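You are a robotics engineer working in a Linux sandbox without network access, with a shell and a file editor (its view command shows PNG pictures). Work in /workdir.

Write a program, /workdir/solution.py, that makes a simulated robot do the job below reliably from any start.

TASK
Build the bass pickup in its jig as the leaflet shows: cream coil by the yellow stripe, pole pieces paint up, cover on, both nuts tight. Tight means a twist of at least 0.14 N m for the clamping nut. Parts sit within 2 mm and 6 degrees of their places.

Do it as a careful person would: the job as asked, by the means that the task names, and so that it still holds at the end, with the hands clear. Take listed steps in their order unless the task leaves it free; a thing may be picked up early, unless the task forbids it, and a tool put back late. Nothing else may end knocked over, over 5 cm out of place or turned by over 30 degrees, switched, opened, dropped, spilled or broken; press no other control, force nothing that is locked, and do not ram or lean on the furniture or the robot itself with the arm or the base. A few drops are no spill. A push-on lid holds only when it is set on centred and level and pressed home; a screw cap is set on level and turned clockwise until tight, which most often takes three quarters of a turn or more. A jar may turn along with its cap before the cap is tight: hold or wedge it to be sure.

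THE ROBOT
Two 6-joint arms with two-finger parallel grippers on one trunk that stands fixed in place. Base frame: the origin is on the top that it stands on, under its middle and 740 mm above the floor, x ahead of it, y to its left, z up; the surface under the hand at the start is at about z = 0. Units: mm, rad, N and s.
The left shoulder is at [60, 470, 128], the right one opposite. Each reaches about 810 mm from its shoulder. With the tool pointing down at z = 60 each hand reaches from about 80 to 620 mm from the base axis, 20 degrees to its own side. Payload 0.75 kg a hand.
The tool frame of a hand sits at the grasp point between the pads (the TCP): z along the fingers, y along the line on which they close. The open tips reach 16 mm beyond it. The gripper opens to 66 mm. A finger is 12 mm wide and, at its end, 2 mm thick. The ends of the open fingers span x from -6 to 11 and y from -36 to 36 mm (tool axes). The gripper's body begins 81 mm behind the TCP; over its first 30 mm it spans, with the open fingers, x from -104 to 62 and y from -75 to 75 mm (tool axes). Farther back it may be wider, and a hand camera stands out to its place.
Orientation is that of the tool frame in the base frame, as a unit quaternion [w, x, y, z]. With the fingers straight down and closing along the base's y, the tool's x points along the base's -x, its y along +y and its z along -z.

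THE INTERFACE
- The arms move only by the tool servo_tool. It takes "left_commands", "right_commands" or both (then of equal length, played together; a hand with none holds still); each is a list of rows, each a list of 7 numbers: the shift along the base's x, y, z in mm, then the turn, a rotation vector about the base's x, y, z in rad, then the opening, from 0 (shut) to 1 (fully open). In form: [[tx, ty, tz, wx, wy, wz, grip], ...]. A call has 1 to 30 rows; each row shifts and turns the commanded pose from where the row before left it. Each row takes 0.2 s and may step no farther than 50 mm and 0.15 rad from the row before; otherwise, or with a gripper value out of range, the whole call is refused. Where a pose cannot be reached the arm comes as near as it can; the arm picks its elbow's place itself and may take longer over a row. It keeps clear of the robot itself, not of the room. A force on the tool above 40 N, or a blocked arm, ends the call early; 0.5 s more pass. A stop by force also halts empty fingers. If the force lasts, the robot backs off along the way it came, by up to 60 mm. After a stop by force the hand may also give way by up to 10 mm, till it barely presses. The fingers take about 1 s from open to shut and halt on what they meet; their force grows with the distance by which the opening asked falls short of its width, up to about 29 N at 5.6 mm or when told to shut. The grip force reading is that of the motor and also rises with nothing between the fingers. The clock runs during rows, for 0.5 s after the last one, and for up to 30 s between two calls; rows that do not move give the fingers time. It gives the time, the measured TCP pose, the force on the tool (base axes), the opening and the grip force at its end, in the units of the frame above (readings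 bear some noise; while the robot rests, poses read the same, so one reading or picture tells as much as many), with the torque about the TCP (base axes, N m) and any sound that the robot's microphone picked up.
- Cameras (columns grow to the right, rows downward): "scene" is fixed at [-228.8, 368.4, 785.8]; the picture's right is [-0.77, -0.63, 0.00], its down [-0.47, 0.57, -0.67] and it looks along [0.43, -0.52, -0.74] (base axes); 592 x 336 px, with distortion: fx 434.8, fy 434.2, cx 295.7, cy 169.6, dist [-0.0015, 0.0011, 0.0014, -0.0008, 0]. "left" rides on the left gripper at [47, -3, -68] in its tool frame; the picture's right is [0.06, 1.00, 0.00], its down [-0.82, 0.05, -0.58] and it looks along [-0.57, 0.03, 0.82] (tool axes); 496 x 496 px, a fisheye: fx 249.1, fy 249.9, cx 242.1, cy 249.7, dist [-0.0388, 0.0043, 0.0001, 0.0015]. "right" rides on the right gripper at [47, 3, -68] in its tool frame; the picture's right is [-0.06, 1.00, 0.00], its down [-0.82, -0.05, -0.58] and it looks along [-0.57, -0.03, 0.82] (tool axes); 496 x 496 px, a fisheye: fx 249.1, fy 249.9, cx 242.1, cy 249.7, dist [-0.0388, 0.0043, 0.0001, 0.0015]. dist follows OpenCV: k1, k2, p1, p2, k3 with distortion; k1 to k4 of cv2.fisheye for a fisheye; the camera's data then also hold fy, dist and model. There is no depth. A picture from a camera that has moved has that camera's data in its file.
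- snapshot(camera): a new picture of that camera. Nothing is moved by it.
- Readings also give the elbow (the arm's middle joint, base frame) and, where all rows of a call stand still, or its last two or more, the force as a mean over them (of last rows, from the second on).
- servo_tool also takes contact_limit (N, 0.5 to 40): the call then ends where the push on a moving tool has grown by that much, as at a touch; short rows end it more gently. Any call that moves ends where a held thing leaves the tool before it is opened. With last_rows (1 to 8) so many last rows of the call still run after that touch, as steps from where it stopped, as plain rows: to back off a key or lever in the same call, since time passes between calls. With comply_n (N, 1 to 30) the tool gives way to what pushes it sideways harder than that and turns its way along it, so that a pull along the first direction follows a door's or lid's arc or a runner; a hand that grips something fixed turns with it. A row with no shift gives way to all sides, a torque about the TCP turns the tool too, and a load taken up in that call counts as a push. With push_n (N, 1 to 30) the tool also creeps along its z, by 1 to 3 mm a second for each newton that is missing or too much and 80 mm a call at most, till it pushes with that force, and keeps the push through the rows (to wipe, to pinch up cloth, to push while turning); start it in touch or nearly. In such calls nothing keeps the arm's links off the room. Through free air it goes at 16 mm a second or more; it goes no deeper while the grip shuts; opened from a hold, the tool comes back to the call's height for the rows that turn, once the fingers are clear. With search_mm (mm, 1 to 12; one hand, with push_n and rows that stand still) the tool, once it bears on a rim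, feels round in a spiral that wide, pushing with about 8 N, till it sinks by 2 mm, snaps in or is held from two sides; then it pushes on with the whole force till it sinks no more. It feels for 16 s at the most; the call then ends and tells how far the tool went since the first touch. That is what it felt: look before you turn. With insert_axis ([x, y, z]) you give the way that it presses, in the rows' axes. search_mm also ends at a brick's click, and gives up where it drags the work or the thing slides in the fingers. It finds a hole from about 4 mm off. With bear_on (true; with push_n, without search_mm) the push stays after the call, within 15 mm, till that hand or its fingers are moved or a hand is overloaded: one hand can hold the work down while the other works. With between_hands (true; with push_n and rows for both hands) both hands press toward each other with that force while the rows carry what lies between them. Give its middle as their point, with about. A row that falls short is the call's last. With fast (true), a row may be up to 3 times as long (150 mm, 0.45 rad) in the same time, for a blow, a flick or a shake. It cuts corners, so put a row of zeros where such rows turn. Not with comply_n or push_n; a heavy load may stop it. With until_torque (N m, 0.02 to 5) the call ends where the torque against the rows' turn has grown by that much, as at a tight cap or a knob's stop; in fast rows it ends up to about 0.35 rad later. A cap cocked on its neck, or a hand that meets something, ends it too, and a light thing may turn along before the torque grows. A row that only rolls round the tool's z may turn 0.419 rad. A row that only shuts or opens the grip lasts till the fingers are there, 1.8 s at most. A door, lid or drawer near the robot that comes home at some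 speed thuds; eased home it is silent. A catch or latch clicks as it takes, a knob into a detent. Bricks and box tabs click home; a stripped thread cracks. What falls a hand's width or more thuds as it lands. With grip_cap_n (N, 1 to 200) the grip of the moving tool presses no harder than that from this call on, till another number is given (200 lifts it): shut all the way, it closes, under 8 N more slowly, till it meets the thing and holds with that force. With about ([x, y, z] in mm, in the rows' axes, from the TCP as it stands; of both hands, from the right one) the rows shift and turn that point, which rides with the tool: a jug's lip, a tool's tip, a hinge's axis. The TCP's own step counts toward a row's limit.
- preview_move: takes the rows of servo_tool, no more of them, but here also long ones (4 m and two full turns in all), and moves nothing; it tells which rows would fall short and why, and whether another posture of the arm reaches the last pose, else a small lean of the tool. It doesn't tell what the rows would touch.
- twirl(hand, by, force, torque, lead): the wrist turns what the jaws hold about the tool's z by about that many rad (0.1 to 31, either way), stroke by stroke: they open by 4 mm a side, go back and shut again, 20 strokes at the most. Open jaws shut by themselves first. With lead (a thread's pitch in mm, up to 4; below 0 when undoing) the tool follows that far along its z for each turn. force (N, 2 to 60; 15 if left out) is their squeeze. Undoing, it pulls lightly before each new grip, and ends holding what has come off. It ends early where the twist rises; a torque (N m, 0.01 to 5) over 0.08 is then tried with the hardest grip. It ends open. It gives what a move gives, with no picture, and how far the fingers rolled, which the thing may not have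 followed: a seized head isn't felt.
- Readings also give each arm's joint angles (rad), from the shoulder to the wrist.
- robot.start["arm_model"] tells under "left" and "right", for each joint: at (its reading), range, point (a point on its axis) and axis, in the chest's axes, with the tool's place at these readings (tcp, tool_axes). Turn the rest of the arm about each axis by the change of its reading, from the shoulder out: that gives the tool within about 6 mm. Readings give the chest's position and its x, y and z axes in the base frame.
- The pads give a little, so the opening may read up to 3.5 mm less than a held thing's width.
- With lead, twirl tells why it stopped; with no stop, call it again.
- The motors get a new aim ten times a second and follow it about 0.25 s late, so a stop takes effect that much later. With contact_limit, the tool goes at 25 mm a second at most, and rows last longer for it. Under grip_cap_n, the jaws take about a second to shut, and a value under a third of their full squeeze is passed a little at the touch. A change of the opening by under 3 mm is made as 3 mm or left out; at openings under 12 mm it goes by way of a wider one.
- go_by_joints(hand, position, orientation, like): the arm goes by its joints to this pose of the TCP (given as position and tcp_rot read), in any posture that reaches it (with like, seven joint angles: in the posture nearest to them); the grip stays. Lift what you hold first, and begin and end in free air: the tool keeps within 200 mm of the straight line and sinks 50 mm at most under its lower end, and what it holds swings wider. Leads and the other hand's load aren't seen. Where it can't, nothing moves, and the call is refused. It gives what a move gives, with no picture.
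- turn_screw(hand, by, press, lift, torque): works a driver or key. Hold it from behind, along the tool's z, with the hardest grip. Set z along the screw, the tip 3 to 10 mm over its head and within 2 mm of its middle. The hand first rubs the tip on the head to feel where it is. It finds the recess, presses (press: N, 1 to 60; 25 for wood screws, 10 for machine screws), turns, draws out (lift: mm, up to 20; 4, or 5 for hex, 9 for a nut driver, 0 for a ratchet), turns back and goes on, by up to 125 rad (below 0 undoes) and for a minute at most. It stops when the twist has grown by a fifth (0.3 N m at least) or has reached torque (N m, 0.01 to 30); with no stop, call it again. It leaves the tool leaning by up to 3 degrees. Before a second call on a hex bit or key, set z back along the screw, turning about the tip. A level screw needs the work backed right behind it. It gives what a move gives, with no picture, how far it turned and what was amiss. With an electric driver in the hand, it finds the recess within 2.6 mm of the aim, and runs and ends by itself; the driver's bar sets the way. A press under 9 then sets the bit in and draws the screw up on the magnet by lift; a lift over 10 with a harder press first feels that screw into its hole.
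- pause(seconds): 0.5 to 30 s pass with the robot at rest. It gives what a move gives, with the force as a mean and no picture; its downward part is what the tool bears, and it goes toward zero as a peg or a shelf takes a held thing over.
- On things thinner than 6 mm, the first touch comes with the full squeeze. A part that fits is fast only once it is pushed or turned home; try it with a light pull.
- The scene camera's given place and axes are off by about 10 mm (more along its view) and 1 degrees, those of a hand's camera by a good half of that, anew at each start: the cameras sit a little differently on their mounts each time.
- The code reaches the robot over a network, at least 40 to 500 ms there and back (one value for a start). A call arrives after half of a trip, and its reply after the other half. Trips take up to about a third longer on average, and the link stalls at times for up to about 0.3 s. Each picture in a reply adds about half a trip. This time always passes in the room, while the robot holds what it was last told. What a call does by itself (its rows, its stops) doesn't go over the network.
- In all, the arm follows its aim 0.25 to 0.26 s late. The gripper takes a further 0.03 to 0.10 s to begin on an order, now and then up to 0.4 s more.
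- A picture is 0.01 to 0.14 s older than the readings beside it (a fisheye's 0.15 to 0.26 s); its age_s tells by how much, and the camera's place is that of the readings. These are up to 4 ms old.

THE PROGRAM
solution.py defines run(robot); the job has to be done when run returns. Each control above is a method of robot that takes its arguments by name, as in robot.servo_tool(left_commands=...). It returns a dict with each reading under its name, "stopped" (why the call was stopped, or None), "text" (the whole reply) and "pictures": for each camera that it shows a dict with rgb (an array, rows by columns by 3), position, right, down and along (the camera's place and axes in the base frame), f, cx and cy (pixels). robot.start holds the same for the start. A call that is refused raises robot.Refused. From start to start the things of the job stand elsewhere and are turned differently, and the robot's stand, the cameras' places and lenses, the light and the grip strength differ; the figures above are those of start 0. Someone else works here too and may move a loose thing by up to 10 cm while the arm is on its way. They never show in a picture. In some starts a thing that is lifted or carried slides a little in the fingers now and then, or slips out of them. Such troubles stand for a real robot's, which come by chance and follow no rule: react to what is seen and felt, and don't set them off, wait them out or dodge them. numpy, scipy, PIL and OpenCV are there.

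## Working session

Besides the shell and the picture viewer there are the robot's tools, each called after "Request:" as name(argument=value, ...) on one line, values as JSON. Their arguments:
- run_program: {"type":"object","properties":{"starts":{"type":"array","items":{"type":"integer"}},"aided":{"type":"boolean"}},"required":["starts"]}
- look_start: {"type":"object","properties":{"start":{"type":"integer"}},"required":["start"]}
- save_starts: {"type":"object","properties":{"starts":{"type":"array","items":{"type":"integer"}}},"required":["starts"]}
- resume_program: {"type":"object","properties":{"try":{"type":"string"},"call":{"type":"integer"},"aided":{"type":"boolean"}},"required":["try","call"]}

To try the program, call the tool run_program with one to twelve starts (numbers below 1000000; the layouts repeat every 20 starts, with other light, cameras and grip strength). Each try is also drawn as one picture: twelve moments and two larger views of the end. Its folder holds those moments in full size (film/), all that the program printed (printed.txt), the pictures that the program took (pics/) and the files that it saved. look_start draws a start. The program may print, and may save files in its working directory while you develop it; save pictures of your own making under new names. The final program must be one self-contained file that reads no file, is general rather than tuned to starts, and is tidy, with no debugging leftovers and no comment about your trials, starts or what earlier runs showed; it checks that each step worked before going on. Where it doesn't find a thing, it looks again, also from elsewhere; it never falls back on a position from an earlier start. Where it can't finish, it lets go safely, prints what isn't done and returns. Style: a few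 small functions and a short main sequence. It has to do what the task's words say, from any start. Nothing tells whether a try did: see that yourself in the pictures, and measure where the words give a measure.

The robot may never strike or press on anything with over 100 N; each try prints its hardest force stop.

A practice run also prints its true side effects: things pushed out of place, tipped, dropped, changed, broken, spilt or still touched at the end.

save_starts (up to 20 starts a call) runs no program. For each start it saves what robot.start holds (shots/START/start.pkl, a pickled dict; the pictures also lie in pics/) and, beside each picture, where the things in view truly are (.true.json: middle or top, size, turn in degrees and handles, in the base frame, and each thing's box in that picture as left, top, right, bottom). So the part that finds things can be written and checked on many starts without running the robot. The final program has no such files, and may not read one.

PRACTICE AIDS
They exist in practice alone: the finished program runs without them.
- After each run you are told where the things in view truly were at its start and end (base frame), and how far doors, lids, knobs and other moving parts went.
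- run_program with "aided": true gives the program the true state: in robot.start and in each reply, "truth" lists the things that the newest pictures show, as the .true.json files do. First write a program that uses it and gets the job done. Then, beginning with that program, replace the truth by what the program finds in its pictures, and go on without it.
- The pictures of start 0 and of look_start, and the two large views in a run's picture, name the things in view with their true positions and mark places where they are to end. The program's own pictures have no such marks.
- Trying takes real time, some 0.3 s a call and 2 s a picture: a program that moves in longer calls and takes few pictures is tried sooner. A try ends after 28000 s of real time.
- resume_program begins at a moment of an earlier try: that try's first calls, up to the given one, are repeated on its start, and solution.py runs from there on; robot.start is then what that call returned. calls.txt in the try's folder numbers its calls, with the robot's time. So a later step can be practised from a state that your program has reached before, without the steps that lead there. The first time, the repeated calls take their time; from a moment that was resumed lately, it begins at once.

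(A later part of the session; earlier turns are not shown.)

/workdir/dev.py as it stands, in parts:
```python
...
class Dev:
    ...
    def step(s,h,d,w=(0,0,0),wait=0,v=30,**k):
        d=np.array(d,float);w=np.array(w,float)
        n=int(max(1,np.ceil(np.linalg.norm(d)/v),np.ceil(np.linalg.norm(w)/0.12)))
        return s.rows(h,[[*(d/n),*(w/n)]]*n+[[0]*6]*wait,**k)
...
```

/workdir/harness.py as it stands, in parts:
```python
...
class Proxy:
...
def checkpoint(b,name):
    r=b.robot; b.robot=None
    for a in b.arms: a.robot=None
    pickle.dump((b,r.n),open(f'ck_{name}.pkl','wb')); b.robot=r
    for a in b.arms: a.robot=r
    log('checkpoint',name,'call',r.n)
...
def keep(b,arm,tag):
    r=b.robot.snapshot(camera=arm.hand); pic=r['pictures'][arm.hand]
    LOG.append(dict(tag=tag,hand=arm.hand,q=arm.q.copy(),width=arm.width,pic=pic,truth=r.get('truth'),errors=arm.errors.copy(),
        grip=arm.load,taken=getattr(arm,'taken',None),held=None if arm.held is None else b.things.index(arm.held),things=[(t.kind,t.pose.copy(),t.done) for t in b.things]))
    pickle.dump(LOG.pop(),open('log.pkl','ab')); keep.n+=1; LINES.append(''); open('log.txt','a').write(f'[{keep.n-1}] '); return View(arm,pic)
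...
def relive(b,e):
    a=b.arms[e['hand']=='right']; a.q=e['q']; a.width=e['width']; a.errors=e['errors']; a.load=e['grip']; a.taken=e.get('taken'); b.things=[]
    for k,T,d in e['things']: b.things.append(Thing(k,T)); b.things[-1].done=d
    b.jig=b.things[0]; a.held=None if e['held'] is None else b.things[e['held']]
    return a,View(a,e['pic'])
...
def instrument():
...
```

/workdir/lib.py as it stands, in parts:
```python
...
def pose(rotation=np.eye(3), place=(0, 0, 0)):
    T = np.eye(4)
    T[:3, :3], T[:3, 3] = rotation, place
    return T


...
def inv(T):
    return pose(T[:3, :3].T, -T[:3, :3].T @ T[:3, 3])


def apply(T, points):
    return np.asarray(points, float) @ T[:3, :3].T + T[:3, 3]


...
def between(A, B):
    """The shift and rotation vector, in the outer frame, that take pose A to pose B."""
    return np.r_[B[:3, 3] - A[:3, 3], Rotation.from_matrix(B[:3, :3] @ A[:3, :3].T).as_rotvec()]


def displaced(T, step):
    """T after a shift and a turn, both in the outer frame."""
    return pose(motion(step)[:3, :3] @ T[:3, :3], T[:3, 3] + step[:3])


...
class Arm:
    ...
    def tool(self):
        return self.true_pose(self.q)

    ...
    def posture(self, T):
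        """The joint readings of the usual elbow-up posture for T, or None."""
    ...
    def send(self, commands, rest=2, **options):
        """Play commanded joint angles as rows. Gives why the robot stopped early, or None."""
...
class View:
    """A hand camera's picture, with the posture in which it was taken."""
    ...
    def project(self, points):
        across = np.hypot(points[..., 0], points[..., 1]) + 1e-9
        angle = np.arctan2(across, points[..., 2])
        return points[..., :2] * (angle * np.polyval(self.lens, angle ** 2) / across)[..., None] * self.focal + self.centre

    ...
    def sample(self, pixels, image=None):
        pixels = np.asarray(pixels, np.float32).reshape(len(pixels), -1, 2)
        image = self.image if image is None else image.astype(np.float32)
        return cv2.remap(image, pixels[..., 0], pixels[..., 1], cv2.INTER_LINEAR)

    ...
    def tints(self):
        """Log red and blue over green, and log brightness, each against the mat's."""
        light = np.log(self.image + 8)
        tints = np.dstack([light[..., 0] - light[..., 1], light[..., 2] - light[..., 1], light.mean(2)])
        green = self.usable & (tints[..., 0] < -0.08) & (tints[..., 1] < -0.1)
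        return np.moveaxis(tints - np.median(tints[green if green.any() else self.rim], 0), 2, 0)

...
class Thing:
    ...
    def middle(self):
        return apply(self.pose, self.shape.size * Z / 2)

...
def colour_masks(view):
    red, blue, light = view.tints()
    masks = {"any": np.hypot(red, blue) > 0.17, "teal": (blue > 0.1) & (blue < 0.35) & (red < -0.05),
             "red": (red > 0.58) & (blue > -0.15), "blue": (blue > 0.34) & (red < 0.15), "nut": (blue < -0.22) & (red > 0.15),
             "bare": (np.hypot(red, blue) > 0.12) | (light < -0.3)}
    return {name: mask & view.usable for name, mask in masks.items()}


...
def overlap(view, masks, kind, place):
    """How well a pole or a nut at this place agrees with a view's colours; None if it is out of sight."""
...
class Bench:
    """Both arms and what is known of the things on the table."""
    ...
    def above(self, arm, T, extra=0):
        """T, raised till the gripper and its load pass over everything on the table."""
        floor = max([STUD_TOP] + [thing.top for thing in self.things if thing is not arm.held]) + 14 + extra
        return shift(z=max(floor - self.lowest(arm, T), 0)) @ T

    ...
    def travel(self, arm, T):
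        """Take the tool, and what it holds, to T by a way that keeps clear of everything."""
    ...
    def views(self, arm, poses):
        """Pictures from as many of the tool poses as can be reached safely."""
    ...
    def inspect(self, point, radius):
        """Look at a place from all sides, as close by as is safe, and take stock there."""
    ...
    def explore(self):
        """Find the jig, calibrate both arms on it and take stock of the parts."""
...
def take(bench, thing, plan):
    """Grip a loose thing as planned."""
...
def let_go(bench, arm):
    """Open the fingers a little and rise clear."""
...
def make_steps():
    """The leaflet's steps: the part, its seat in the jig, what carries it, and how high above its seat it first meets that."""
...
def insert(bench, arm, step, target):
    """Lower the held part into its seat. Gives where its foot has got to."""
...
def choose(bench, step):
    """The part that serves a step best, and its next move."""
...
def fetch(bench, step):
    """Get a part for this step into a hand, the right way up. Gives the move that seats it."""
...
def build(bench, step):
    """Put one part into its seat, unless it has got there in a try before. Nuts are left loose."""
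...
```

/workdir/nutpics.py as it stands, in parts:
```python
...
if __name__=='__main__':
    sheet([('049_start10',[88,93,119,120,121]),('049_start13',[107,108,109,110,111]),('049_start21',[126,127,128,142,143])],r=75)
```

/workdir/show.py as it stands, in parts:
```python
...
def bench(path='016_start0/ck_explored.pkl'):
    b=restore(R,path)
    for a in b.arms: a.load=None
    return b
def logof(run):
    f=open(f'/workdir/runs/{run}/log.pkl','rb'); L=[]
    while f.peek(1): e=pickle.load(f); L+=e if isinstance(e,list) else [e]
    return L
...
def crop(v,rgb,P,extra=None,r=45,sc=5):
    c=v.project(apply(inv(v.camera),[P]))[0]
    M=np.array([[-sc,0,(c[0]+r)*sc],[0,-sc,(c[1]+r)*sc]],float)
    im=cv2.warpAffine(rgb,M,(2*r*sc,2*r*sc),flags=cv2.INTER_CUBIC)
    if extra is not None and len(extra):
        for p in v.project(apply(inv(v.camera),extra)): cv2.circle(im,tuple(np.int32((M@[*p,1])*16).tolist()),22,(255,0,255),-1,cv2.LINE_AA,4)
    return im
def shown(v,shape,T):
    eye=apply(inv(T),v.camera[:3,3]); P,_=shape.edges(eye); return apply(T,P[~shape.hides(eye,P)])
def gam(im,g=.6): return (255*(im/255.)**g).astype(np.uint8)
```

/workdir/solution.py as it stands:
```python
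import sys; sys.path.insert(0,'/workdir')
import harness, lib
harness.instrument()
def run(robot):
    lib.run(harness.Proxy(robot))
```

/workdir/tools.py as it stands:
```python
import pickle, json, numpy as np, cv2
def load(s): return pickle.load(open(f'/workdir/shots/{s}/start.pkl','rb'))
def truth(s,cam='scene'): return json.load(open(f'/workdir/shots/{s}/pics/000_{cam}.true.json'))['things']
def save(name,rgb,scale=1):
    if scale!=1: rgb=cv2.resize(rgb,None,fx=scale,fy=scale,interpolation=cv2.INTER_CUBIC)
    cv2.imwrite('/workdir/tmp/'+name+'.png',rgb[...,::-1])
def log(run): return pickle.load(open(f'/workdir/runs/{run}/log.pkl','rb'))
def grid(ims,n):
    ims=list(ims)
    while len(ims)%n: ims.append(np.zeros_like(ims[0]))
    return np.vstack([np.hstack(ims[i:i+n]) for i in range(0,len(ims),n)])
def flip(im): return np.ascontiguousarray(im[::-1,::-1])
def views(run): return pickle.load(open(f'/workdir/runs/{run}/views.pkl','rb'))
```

View /workdir/tmp/s.png

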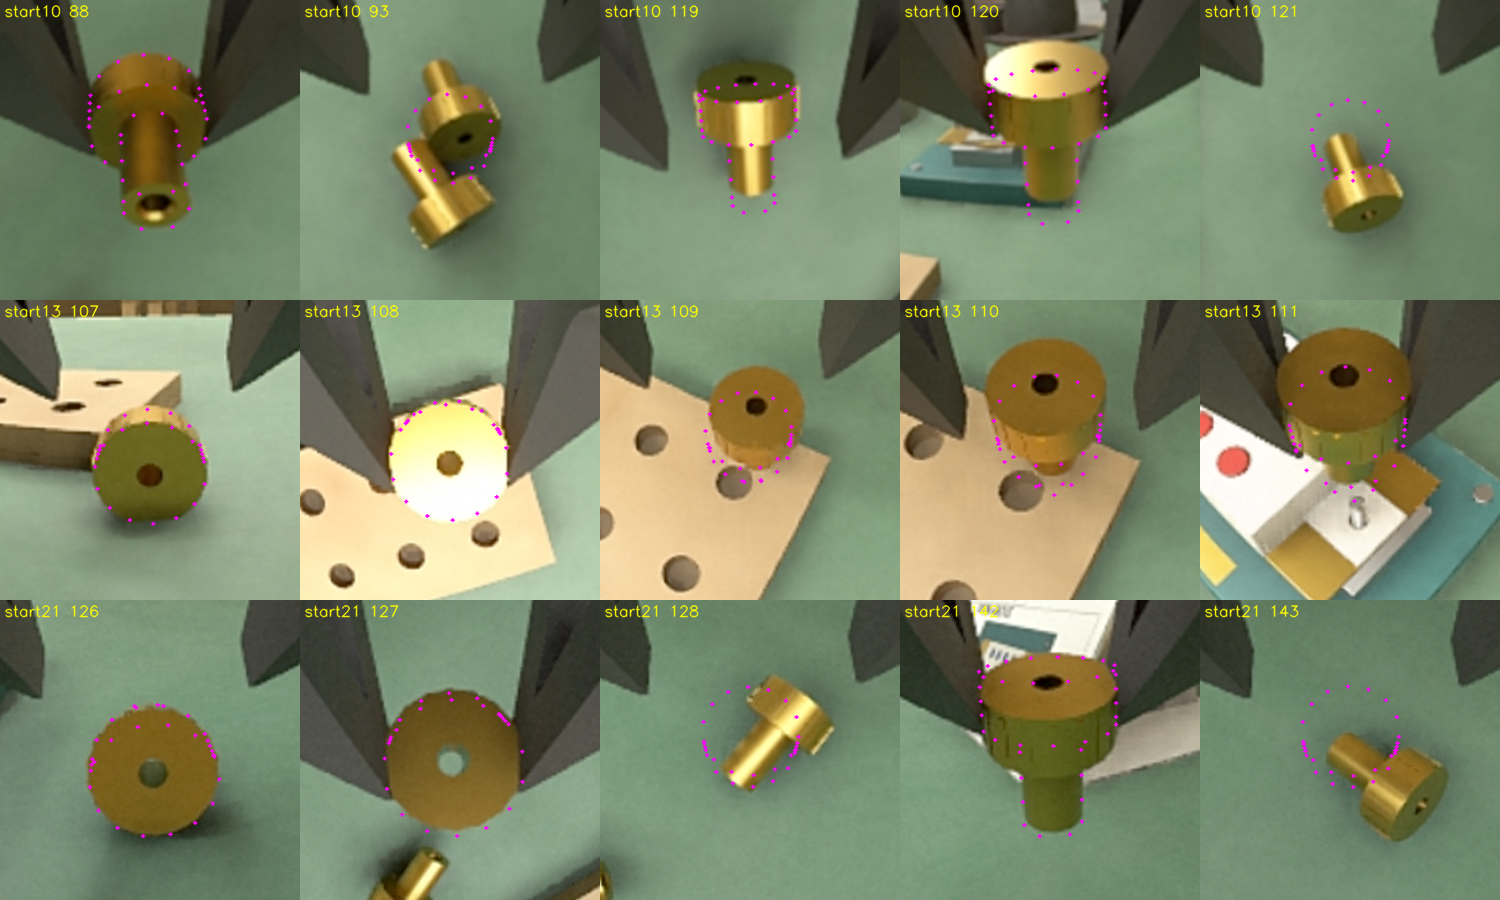

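```bash
cd /workdir && cat > t.py <<'EOF'
from show import *
import glob,os
for run in sorted(glob.glob('runs/04[28]_start*')):
    run=run[5:]
    if not os.path.exists(f'runs/{run}/log.pkl'): continue
    L=logof(run); seen=[]
    for i,e in enumerate(L):
        for t in e['truth'] or []:
            if 'nut' in t['name'] and 'centre' in t and t['centre'][2]<14:
                k=(round(t['centre'][0]/4),round(t['centre'][1]/4),round(t.get('tilt',0)),round(t['centre'][2]))
                if k not in seen: seen.append(k)
    print(run,[(k[2],k[3]) for k in seen])
print([t for t in L[10]['truth'] if 'nut' in t['name']][:1])
EOF
python t.py; grep -h "^STOCK\|\] STOCK" runs/049_start1[03]/log.txt | head -1; for s in 5 9 10 11 13 14 15 17 19 21 22 40; do python - <<EOF
import sys; sys.path.insert(0,'/workdir')
from show import *
b=bench('049_start$s/ck_explored.pkl'); print($s,dict(collections.Counter(t.kind for t in b.things)))
EOF
done
```

```text
042_start0 [(90, 11), (90, 11)]
042_start3 [(90, 11), (90, 11), (90, 11), (90, 11)]
042_start4 [(90, 11), (90, 11)]
042_start6 [(90, 11)]
048_start10 [(90, 11), (90, 11)]
048_start11 [(90, 11), (90, 11)]
048_start12 [(90, 11), (90, 11)]
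048_start13 [(90, 11), (90, 11)]
048_start14 [(90, 11), (90, 11), (90, 11), (90, 11), (90, 11)]
048_start16 [(90, 11), (90, 11), (90, 11), (90, 11)]
048_start18 [(90, 11), (90, 11), (90, 11), (90, 11)]
048_start46 [(90, 11), (90, 11)]
048_start5 [(90, 11), (90, 11), (90, 11)]
048_start7 [(90, 11), (90, 11), (90, 11), (90, 11)]
048_start8 [(90, 11), (90, 11), (90, 11), (90, 11)]
048_start9 [(90, 11), (90, 11)]
[{'name': 'clamping nut', 'centre': [266.0, -142.0, 11.0], 'size': [22.0, 22.0, 30.0], 'yaw': -102.0, 'tilt': 90, 'foot_top_z': [0.0, 22.0]}]
[0] [1] [2] [3] [4] [5] [6] [7] [8] [9] [10] [11] [12] [13] [14] [15] [16] [17] [18] [19] [20] STOCK cream[211,107,6] cover[354,212,10] plate[139,184,15] black[181,324,6] red[43,-208,10] red[199,-405,10] red[16,-289,10] red[2,-238,10] blue[244,-296,10] blue[70,-64,10] blue[54,-271,10] blue[190,-289,10] nut~[261,-345,11] nut~[268,-225,11]
5 {'jig': 1, 'cover': 1, 'cream': 1, 'black': 1, 'rack': 1, 'plate': 1, 'red': 4, 'blue': 4, 'nut': 2, 'stand': 1}
9 {'jig': 1, 'cream': 1, 'cover': 1, 'rack': 1, 'plate': 1, 'black': 1, 'red': 4, 'blue': 4, 'nut': 2, 'stand': 1}
10 {'jig': 1, 'cream': 1, 'cover': 1, 'rack': 1, 'plate': 1, 'black': 1, 'red': 4, 'blue': 4, 'nut': 2, 'stand': 1}
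11 {'jig': 1, 'cream': 1, 'rack': 1, 'cover': 1, 'plate': 1, 'black': 1, 'red': 4, 'blue': 4, 'nut': 2, 'stand': 1}
13 {'jig': 1, 'cream': 1, 'black': 1, 'cover': 1, 'plate': 1, 'red': 4, 'blue': 4, 'nut': 2, 'stand': 1}
14 {'jig': 1, 'cream': 1, 'rack': 1, 'plate': 1, 'cover': 1, 'black': 1, 'red': 4, 'blue': 4, 'nut': 2, 'stand': 1}
15 {'jig': 1, 'cream': 1, 'black': 1, 'cover': 1, 'plate': 1, 'red': 4, 'blue': 4, 'nut': 2, 'stand': 1}
17 {'jig': 1, 'cream': 1, 'rack': 1, 'cover': 1, 'plate': 1, 'black': 1, 'red': 4, 'blue': 4, 'nut': 2, 'stand': 1}
19 {'jig': 1, 'cream': 1, 'rack': 1, 'black': 1, 'plate': 1, 'cover': 1, 'red': 4, 'blue': 4, 'nut': 2, 'stand': 1}
21 {'jig': 1, 'cream': 1, 'plate': 1, 'rack': 1, 'cover': 1, 'black': 1, 'red': 4, 'blue': 4, 'nut': 2, 'stand': 1}
22 {'jig': 1, 'cover': 1, 'rack': 1, 'cream': 1, 'black': 1, 'plate': 1, 'red': 4, 'blue': 4, 'nut': 2, 'stand': 1}
40 {'jig': 1, 'cream': 2, 'rack': 1, 'plate': 1, 'cover': 1, 'black': 1, 'red': 4, 'blue': 4, 'nut': 2, 'stand': 1}
```

```bash
cd /workdir && grep -n "FETCH\|TROUBLE\|STOCK\|track\|STOP" runs/049_start17/log.txt | sed 's/red\[.*//' | cut -c1-200 | head -24; grep -n "STOCK" runs/049_start10/log.txt | sed -n 2,3p | cut -c1-200;  grep "STOCK" runs/049_start40/log.txt | head -1 | sed 's/.*STOCK//' | cut -c1-200; grep "STOCK" runs/049_start15/log.txt | head -2 | sed 's/.*STOCK//' | cut -c1-300; python - <<'EOF'
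import sys; sys.path.insert(0,'/workdir')
from show import *
ims=[]
for run,idx in (('049_start17',[25,26,28]),('049_start13',[13]),('049_start15',[13]),('049_start40',[1])):
    L=logof(run)
    for i in idx:
        im=flip(L[i]['pic']['rgb']); cv2.putText(im,f"{run} {i}",(4,16),0,.55,(255,255,0),1,cv2.LINE_AA); ims.append(im)
save('s',grid(ims,3))
EOF
```

```text
1:[0] [1] [2] [3] [4] [5] [6] [7] [8] [9] [10] [11] [12] [13] [14] [15] [16] [17] [18] [19] [20] [21] [22] [23] STOCK cream[321,112,6] cover[413,117,10] plate[233,190,15] black[171,356,6] 
3:FETCH plate left 3.1 [233.46 189.61  15.  ] [0. 0. 1.] to [267.35 -44.58  28.  ] lean 15
4:[24] track plate 0.88 141 [ 0.2  0.4 -0.1  0.2  0.  -0.3]
5:[25] track plate 0.83 128 [-0.4 -0.   0.2 -0.   0.   0. ]
6:STOP left [213.21  89.    75.99] stopped in row 6 (left hand): the held thing left the tool; the commanded pose is now the measured one
7:TROUBLE the arm met something on its way
9:[26] [27] [28] [29] STOCK cover[413,117,10] black[171,356,6] 
10:[30] [31] [32] [33] [34] [35] [36] [37] [38] [39] [40] [41] [42] [43] STOCK cream[319,113,6] cover[412,116,10] black[171,356,6] 
17:TROUBLE no plate part is in sight and in reach
19:[47] [48] [49] [50] STOCK cream[319,113,6] cover[412,116,10] black[171,356,6] 
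20:[51] [52] [53] [54] [55] [56] [57] [58] [59] [60] [61] [62] [63] [64] STOCK cream[320,113,6] cover[413,117,10] black[170,354,6] 
27:TROUBLE no plate part is in sight and in reach
29:[68] [69] [70] [71] STOCK cream[320,113,6] cover[413,117,10] black[170,354,6] 
30:[72] [73] [74] [75] [76] [77] [78] [79] [80] [81] [82] [83] [84] [85] STOCK cream[319,113,6] cover[412,116,10] black[170,353,6] plate[227,135,15] 
37:FETCH plate left 3.1 [226.66 135.4   15.  ] [0. 0. 1.] to [267.35 -44.58  28.  ] lean 15
38:[89] track plate 0.38 61 [ 1.6 -2.7  0.5 -0.1  0.   0.9]
39:TROUBLE the plate is no longer where it was
41:[90] [91] [92] [93] STOCK cover[412,116,10] black[170,353,6] 
42:[94] [95] [96] [97] [98] [99] [100] [101] [102] [103] [104] [105] [106] [107] STOCK cream[320,113,6] cover[412,117,10] black[170,353,6] plate[226,133,15] 
49:FETCH plate left 3.5 [226.28 132.61  15.  ] [0. 0. 1.] to [267.35 -44.58  28.  ] lean 15
50:[111] track plate 0.36 57 [ 1.3 -0.7  0.5  0.   0.  -1.4]
51:TROUBLE the plate is no longer where it was
53:[112] [113] [114] [115] STOCK cover[412,117,10] black[170,353,6] 
54:[116] [117] [118] [119] [120] [121] [122] [123] [124] [125] [126] [127] [128] [129] STOCK cream[319,113,6] cover[412,117,10] black[170,353,6] plate[226,142,15] 
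201:[82] [83] [84] [85] STOCK nut~[268,-225,11]
208:[89] [90] [91] [92] STOCK nut[257,-309,15]
 cream[417,21,6] plate[233,184,15] cover[426,151,10] black[318,140,6] cream[747,-304,6] red[155,-177,10] red[194,-347,10] red[147,-316,10] red[75,-232,10] blue[175,-230,10] blue[206,-193,10] blue[116,
 cream[322,19,6] black[221,250,6] cover[318,246,10] plate[129,234,15] red[71,-98,10] red[104,-132,10] red[179,-238,10] red~[180,-244,5] blue[201,-364,10] blue[95,-238,10] blue[45,-283,10] blue[-20,-214,10] nut~[293,-65,11] nut~[290,-211,11]
 cover[318,246,10] nut~[293,-65,11] nut~[290,-211,11]
```

View /workdir/tmp/s.png

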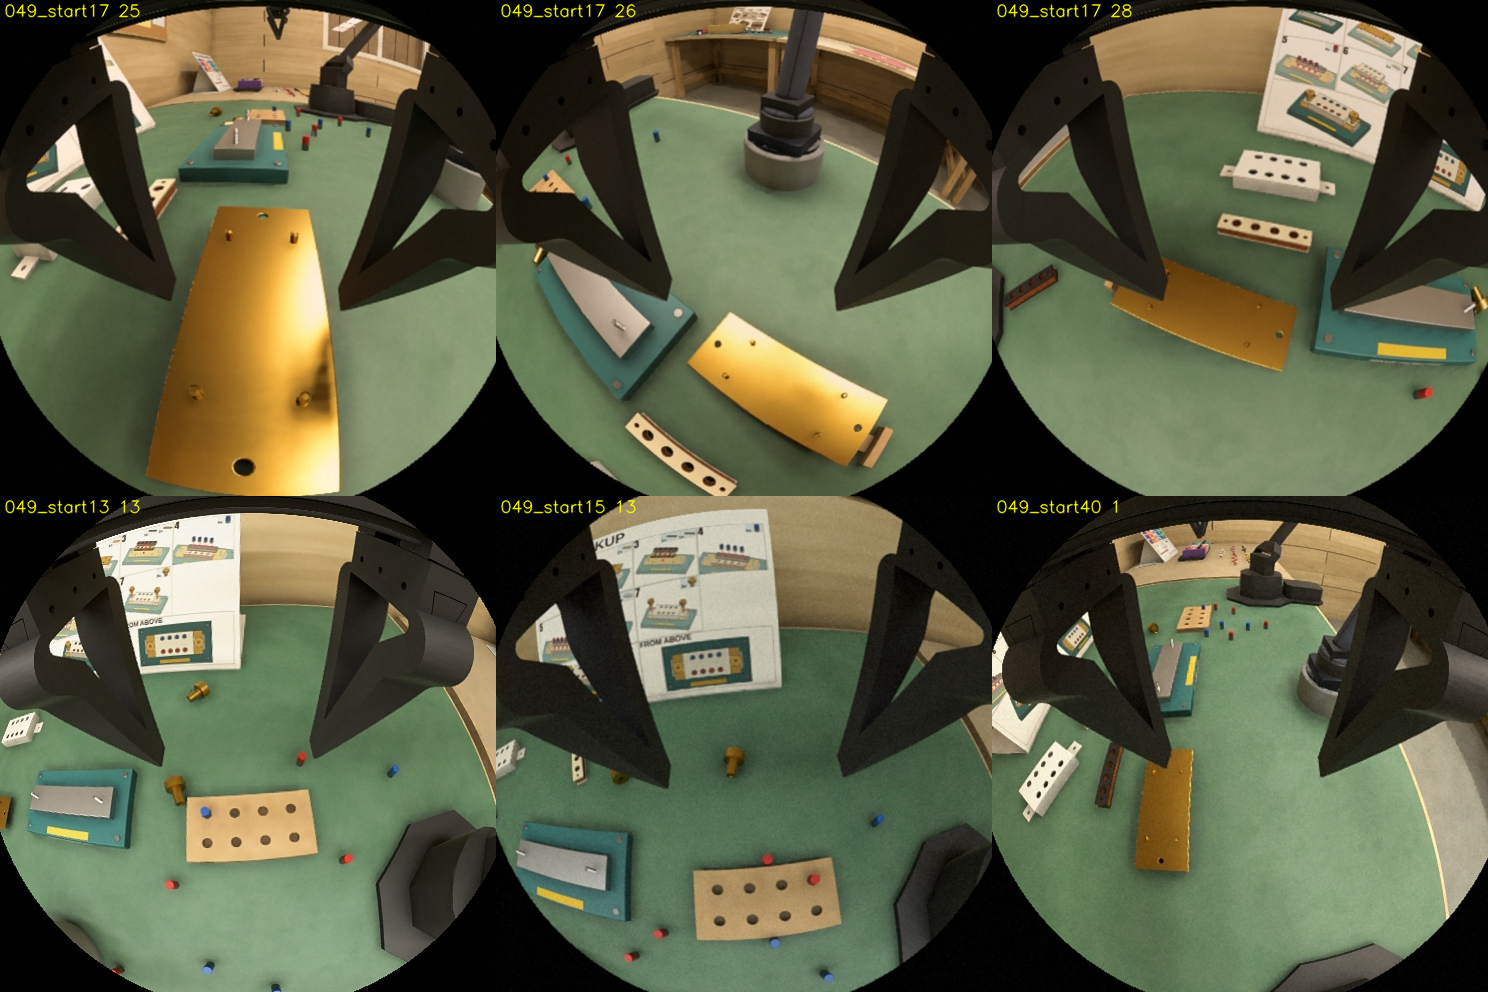

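```bash
cd /workdir && cat > t.py <<'EOF'
from show import *
import glob
D=collections.defaultdict(list)
for run in sorted(glob.glob('runs/04[89]_start*')):
    run=run[5:]; L=logof(run); b=bench(run+'/ck_explored.pkl'); things=list(b.things); errs=[a.errors.copy() for a in b.arms]
    for e in L[:22:2]:
        a=b.arms[e['hand']=='right']; a.q=e['q']; a.width=e['width']; v=View(a,e['pic']); t=v.tints()
        for th in things:
            if th.name in ROUND or th.name=='stand' or np.linalg.norm(th.middle-v.camera[:3,3])>400: continue
            P={'jig':[(x,y,15.5) for x in(-28,28,40) for y in(-70,-55,55,70)],'coil':[(x,y,12) for x in (-6,0,6) for y in(-19,0,19)],'plate':[(x,y,2) for x in(-20,0,20) for y in(-55,-20,20,55)],'cover':[(x,y,19) for x in(-24,0,24) for y in(-40,-19,0,19,40)],'rack':[(x,y,12) for x in(-28,0,28) for y in(-60,-30,0,30,60)]}[th.name]
            sets=[(th.kind,P)]+([('block',[(x,y,28) for x in(-10,10) for y in(-40,0,40)])] if th.name=='jig' else [])
            if th.name=='coil':
                s=np.sign(apply(inv(th.pose),v.camera[:3,3])[0]); eye=apply(inv(th.pose),v.camera[:3,3])
                if abs(eye[0])>0.6*eye[2]: sets.append(('copper',[(s*9,y,6) for y in(-20,0,20)]))
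            for k,P in sets:
                px=v.project(apply(inv(v.camera)@th.pose,P)); ok=v.sample(px,v.usable)[:,0]>.99
                D[k]+=list(np.c_[[v.sample(px,c)[:,0] for c in t]].T[ok])
for k,x in D.items():
    x=np.array(x); print(k,len(x),*[np.percentile(x[:,i],[3,15,50,85,97]) for i in range(3)])
EOF
python t.py
```

```text
cream 1220 [0.18 0.24 0.28 0.31 0.33] [-0.01  0.02  0.05  0.1   0.19] [0.45 0.54 0.67 0.77 0.83]
copper 212 [0.42 0.57 0.66 0.73 0.78] [-0.47 -0.39 -0.3  -0.2  -0.12] [-1.08 -0.88 -0.59 -0.38 -0.13]
cover 727 [0.18 0.22 0.26 0.28 0.3 ] [0.1  0.12 0.15 0.18 0.22] [0.48 0.58 0.7  0.79 0.8 ]
plate 1514 [0.19 0.38 0.52 0.57 0.61] [-0.94 -0.84 -0.68 -0.49  0.15] [-0.68 -0.53 -0.2   0.47  0.79]
black 599 [0.18 0.24 0.29 0.35 0.41] [0.   0.06 0.12 0.2  0.22] [-0.97 -0.89 -0.78 -0.43 -0.17]
jig 2144 [-0.32 -0.29 -0.22 -0.07  0.  ] [0.15 0.18 0.2  0.21 0.23] [-0.41 -0.28 -0.11  0.1   0.23]
block 1089 [0.21 0.23 0.25 0.28 0.32] [0.07 0.14 0.2  0.22 0.27] [0.03 0.19 0.54 0.72 0.83]
rack 1716 [0.4  0.41 0.43 0.45 0.45] [-0.17 -0.15 -0.12 -0.09 -0.07] [0.09 0.25 0.39 0.47 0.51]
```

```bash
cd /workdir && cat > t2.py <<'EOF'
from show import *
run='049_start10'; L=logof(run); b=bench(run+'/ck_s11.pkl'); ims=[]; views=[]
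th=[t for t in b.things if t.name=='nut']; print([(t.middle,t.pose[:3,2]) for t in th]); th=min(th,key=lambda t:t.middle[1])
for i in (82,83,84,85):
    a,v=relive(b,L[i]); views.append(v); m=colour_masks(v)
    print(overlap(v,m,'nut',th.pose), v.camera[:3,3])
    ims.append(crop(v,gam(L[i]['pic']['rgb'],.75),th.middle,shown(v,th.shape,th.pose)[::2],r=75,sc=2))
    ims.append(crop(v,np.uint8(np.dstack([m['nut'],v.usable,m['bare']]))*200,th.middle,None,r=75,sc=2))
save('s',grid(ims,4))
EOF
python t2.py
```

```text
[(array([ 260.68, -344.89,   10.99]), array([ 0.23, -0.97, -0.  ])), (array([ 268.03, -224.87,   11.02]), array([ 0.72,  0.69, -0.  ]))]
0.0 [ 217.48 -309.42  161.67]
0.0 [ 203.73 -376.27  162.38]
0.0 [ 269.1  -402.57  162.79]
0.0 [ 305.67 -342.86  163.33]
```

View /workdir/tmp/s.png

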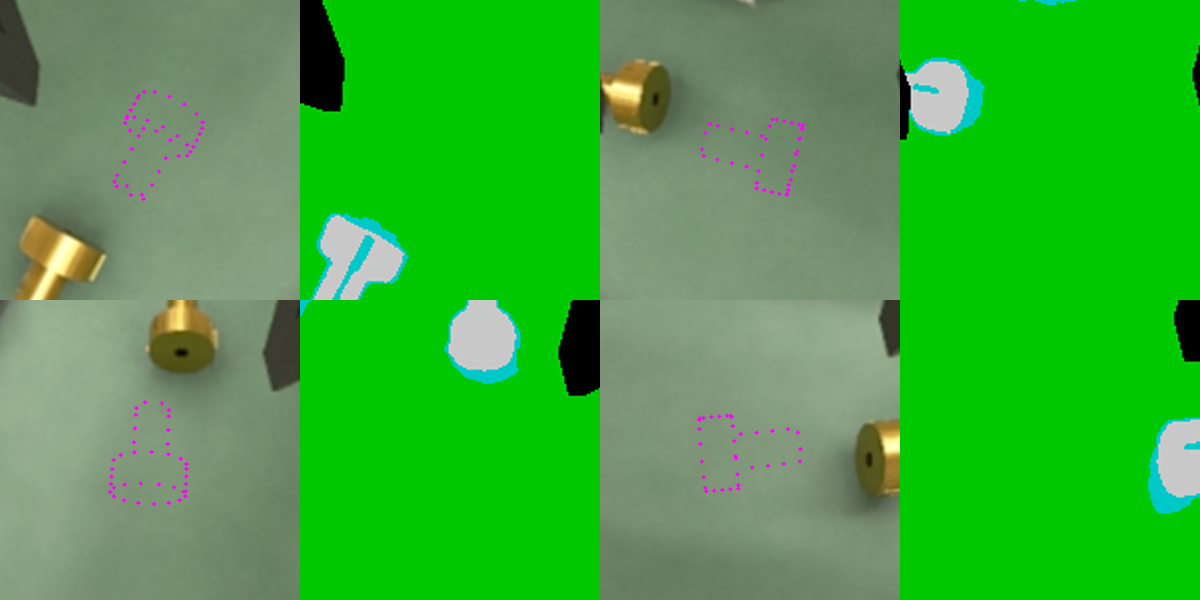

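```bash
cd /workdir && cat > drops.py <<'EOF'
import sys; sys.path.insert(0,'/workdir')
import os, harness, lib
from harness import *
harness.instrument()
def drop(b,step,rng):
    plan=fetch(b,step) if step.kind not in('nut',) else None
    if plan is None:
        part,plan=choose(b,step); take(b,part,plan)
    arm=plan.arm; part=arm.held
    A=b.above(arm,arm.tool); B=b.above(arm,plan.target@inv(arm.load)); s=min(rng.uniform(.35,1.05),1)
    d=between(A,B); T=b.above(arm,displaced(A,d*s))
    b.travel(arm,T if arm.posture(T) is not None else B); arm.send([],rest=2)
    arm.opening=min(arm.width+12,66); arm.send([],rest=6); arm.held=None; b.things.remove(part)
    checkpoint(b,f'drop_{step.kind}'); log('DROP',step.kind,s,arm.tool[:3,3],harness.keep.n)
    b.inspect(arm.tool[:3,3],130); checkpoint(b,f'seen_{step.kind}')
def run(robot):
    n=int(os.getcwd().split('start')[-1]); rng=np.random.default_rng(n); b=Bench(Proxy(robot)); S=make_steps(); b.explore()
    built=[0,1,3][n%3]
    for i in (0,1,2,11,12):
        try:
            b.mishaps=[]
            if i<built: lib.build(b,S[i])
            else: drop(b,S[i],rng)
        except Trouble as e: print('T',i,e); b.working.held=None; let_go(b,b.working)
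EOF
cp drops.py solution.py
```

```text
(no output)
```

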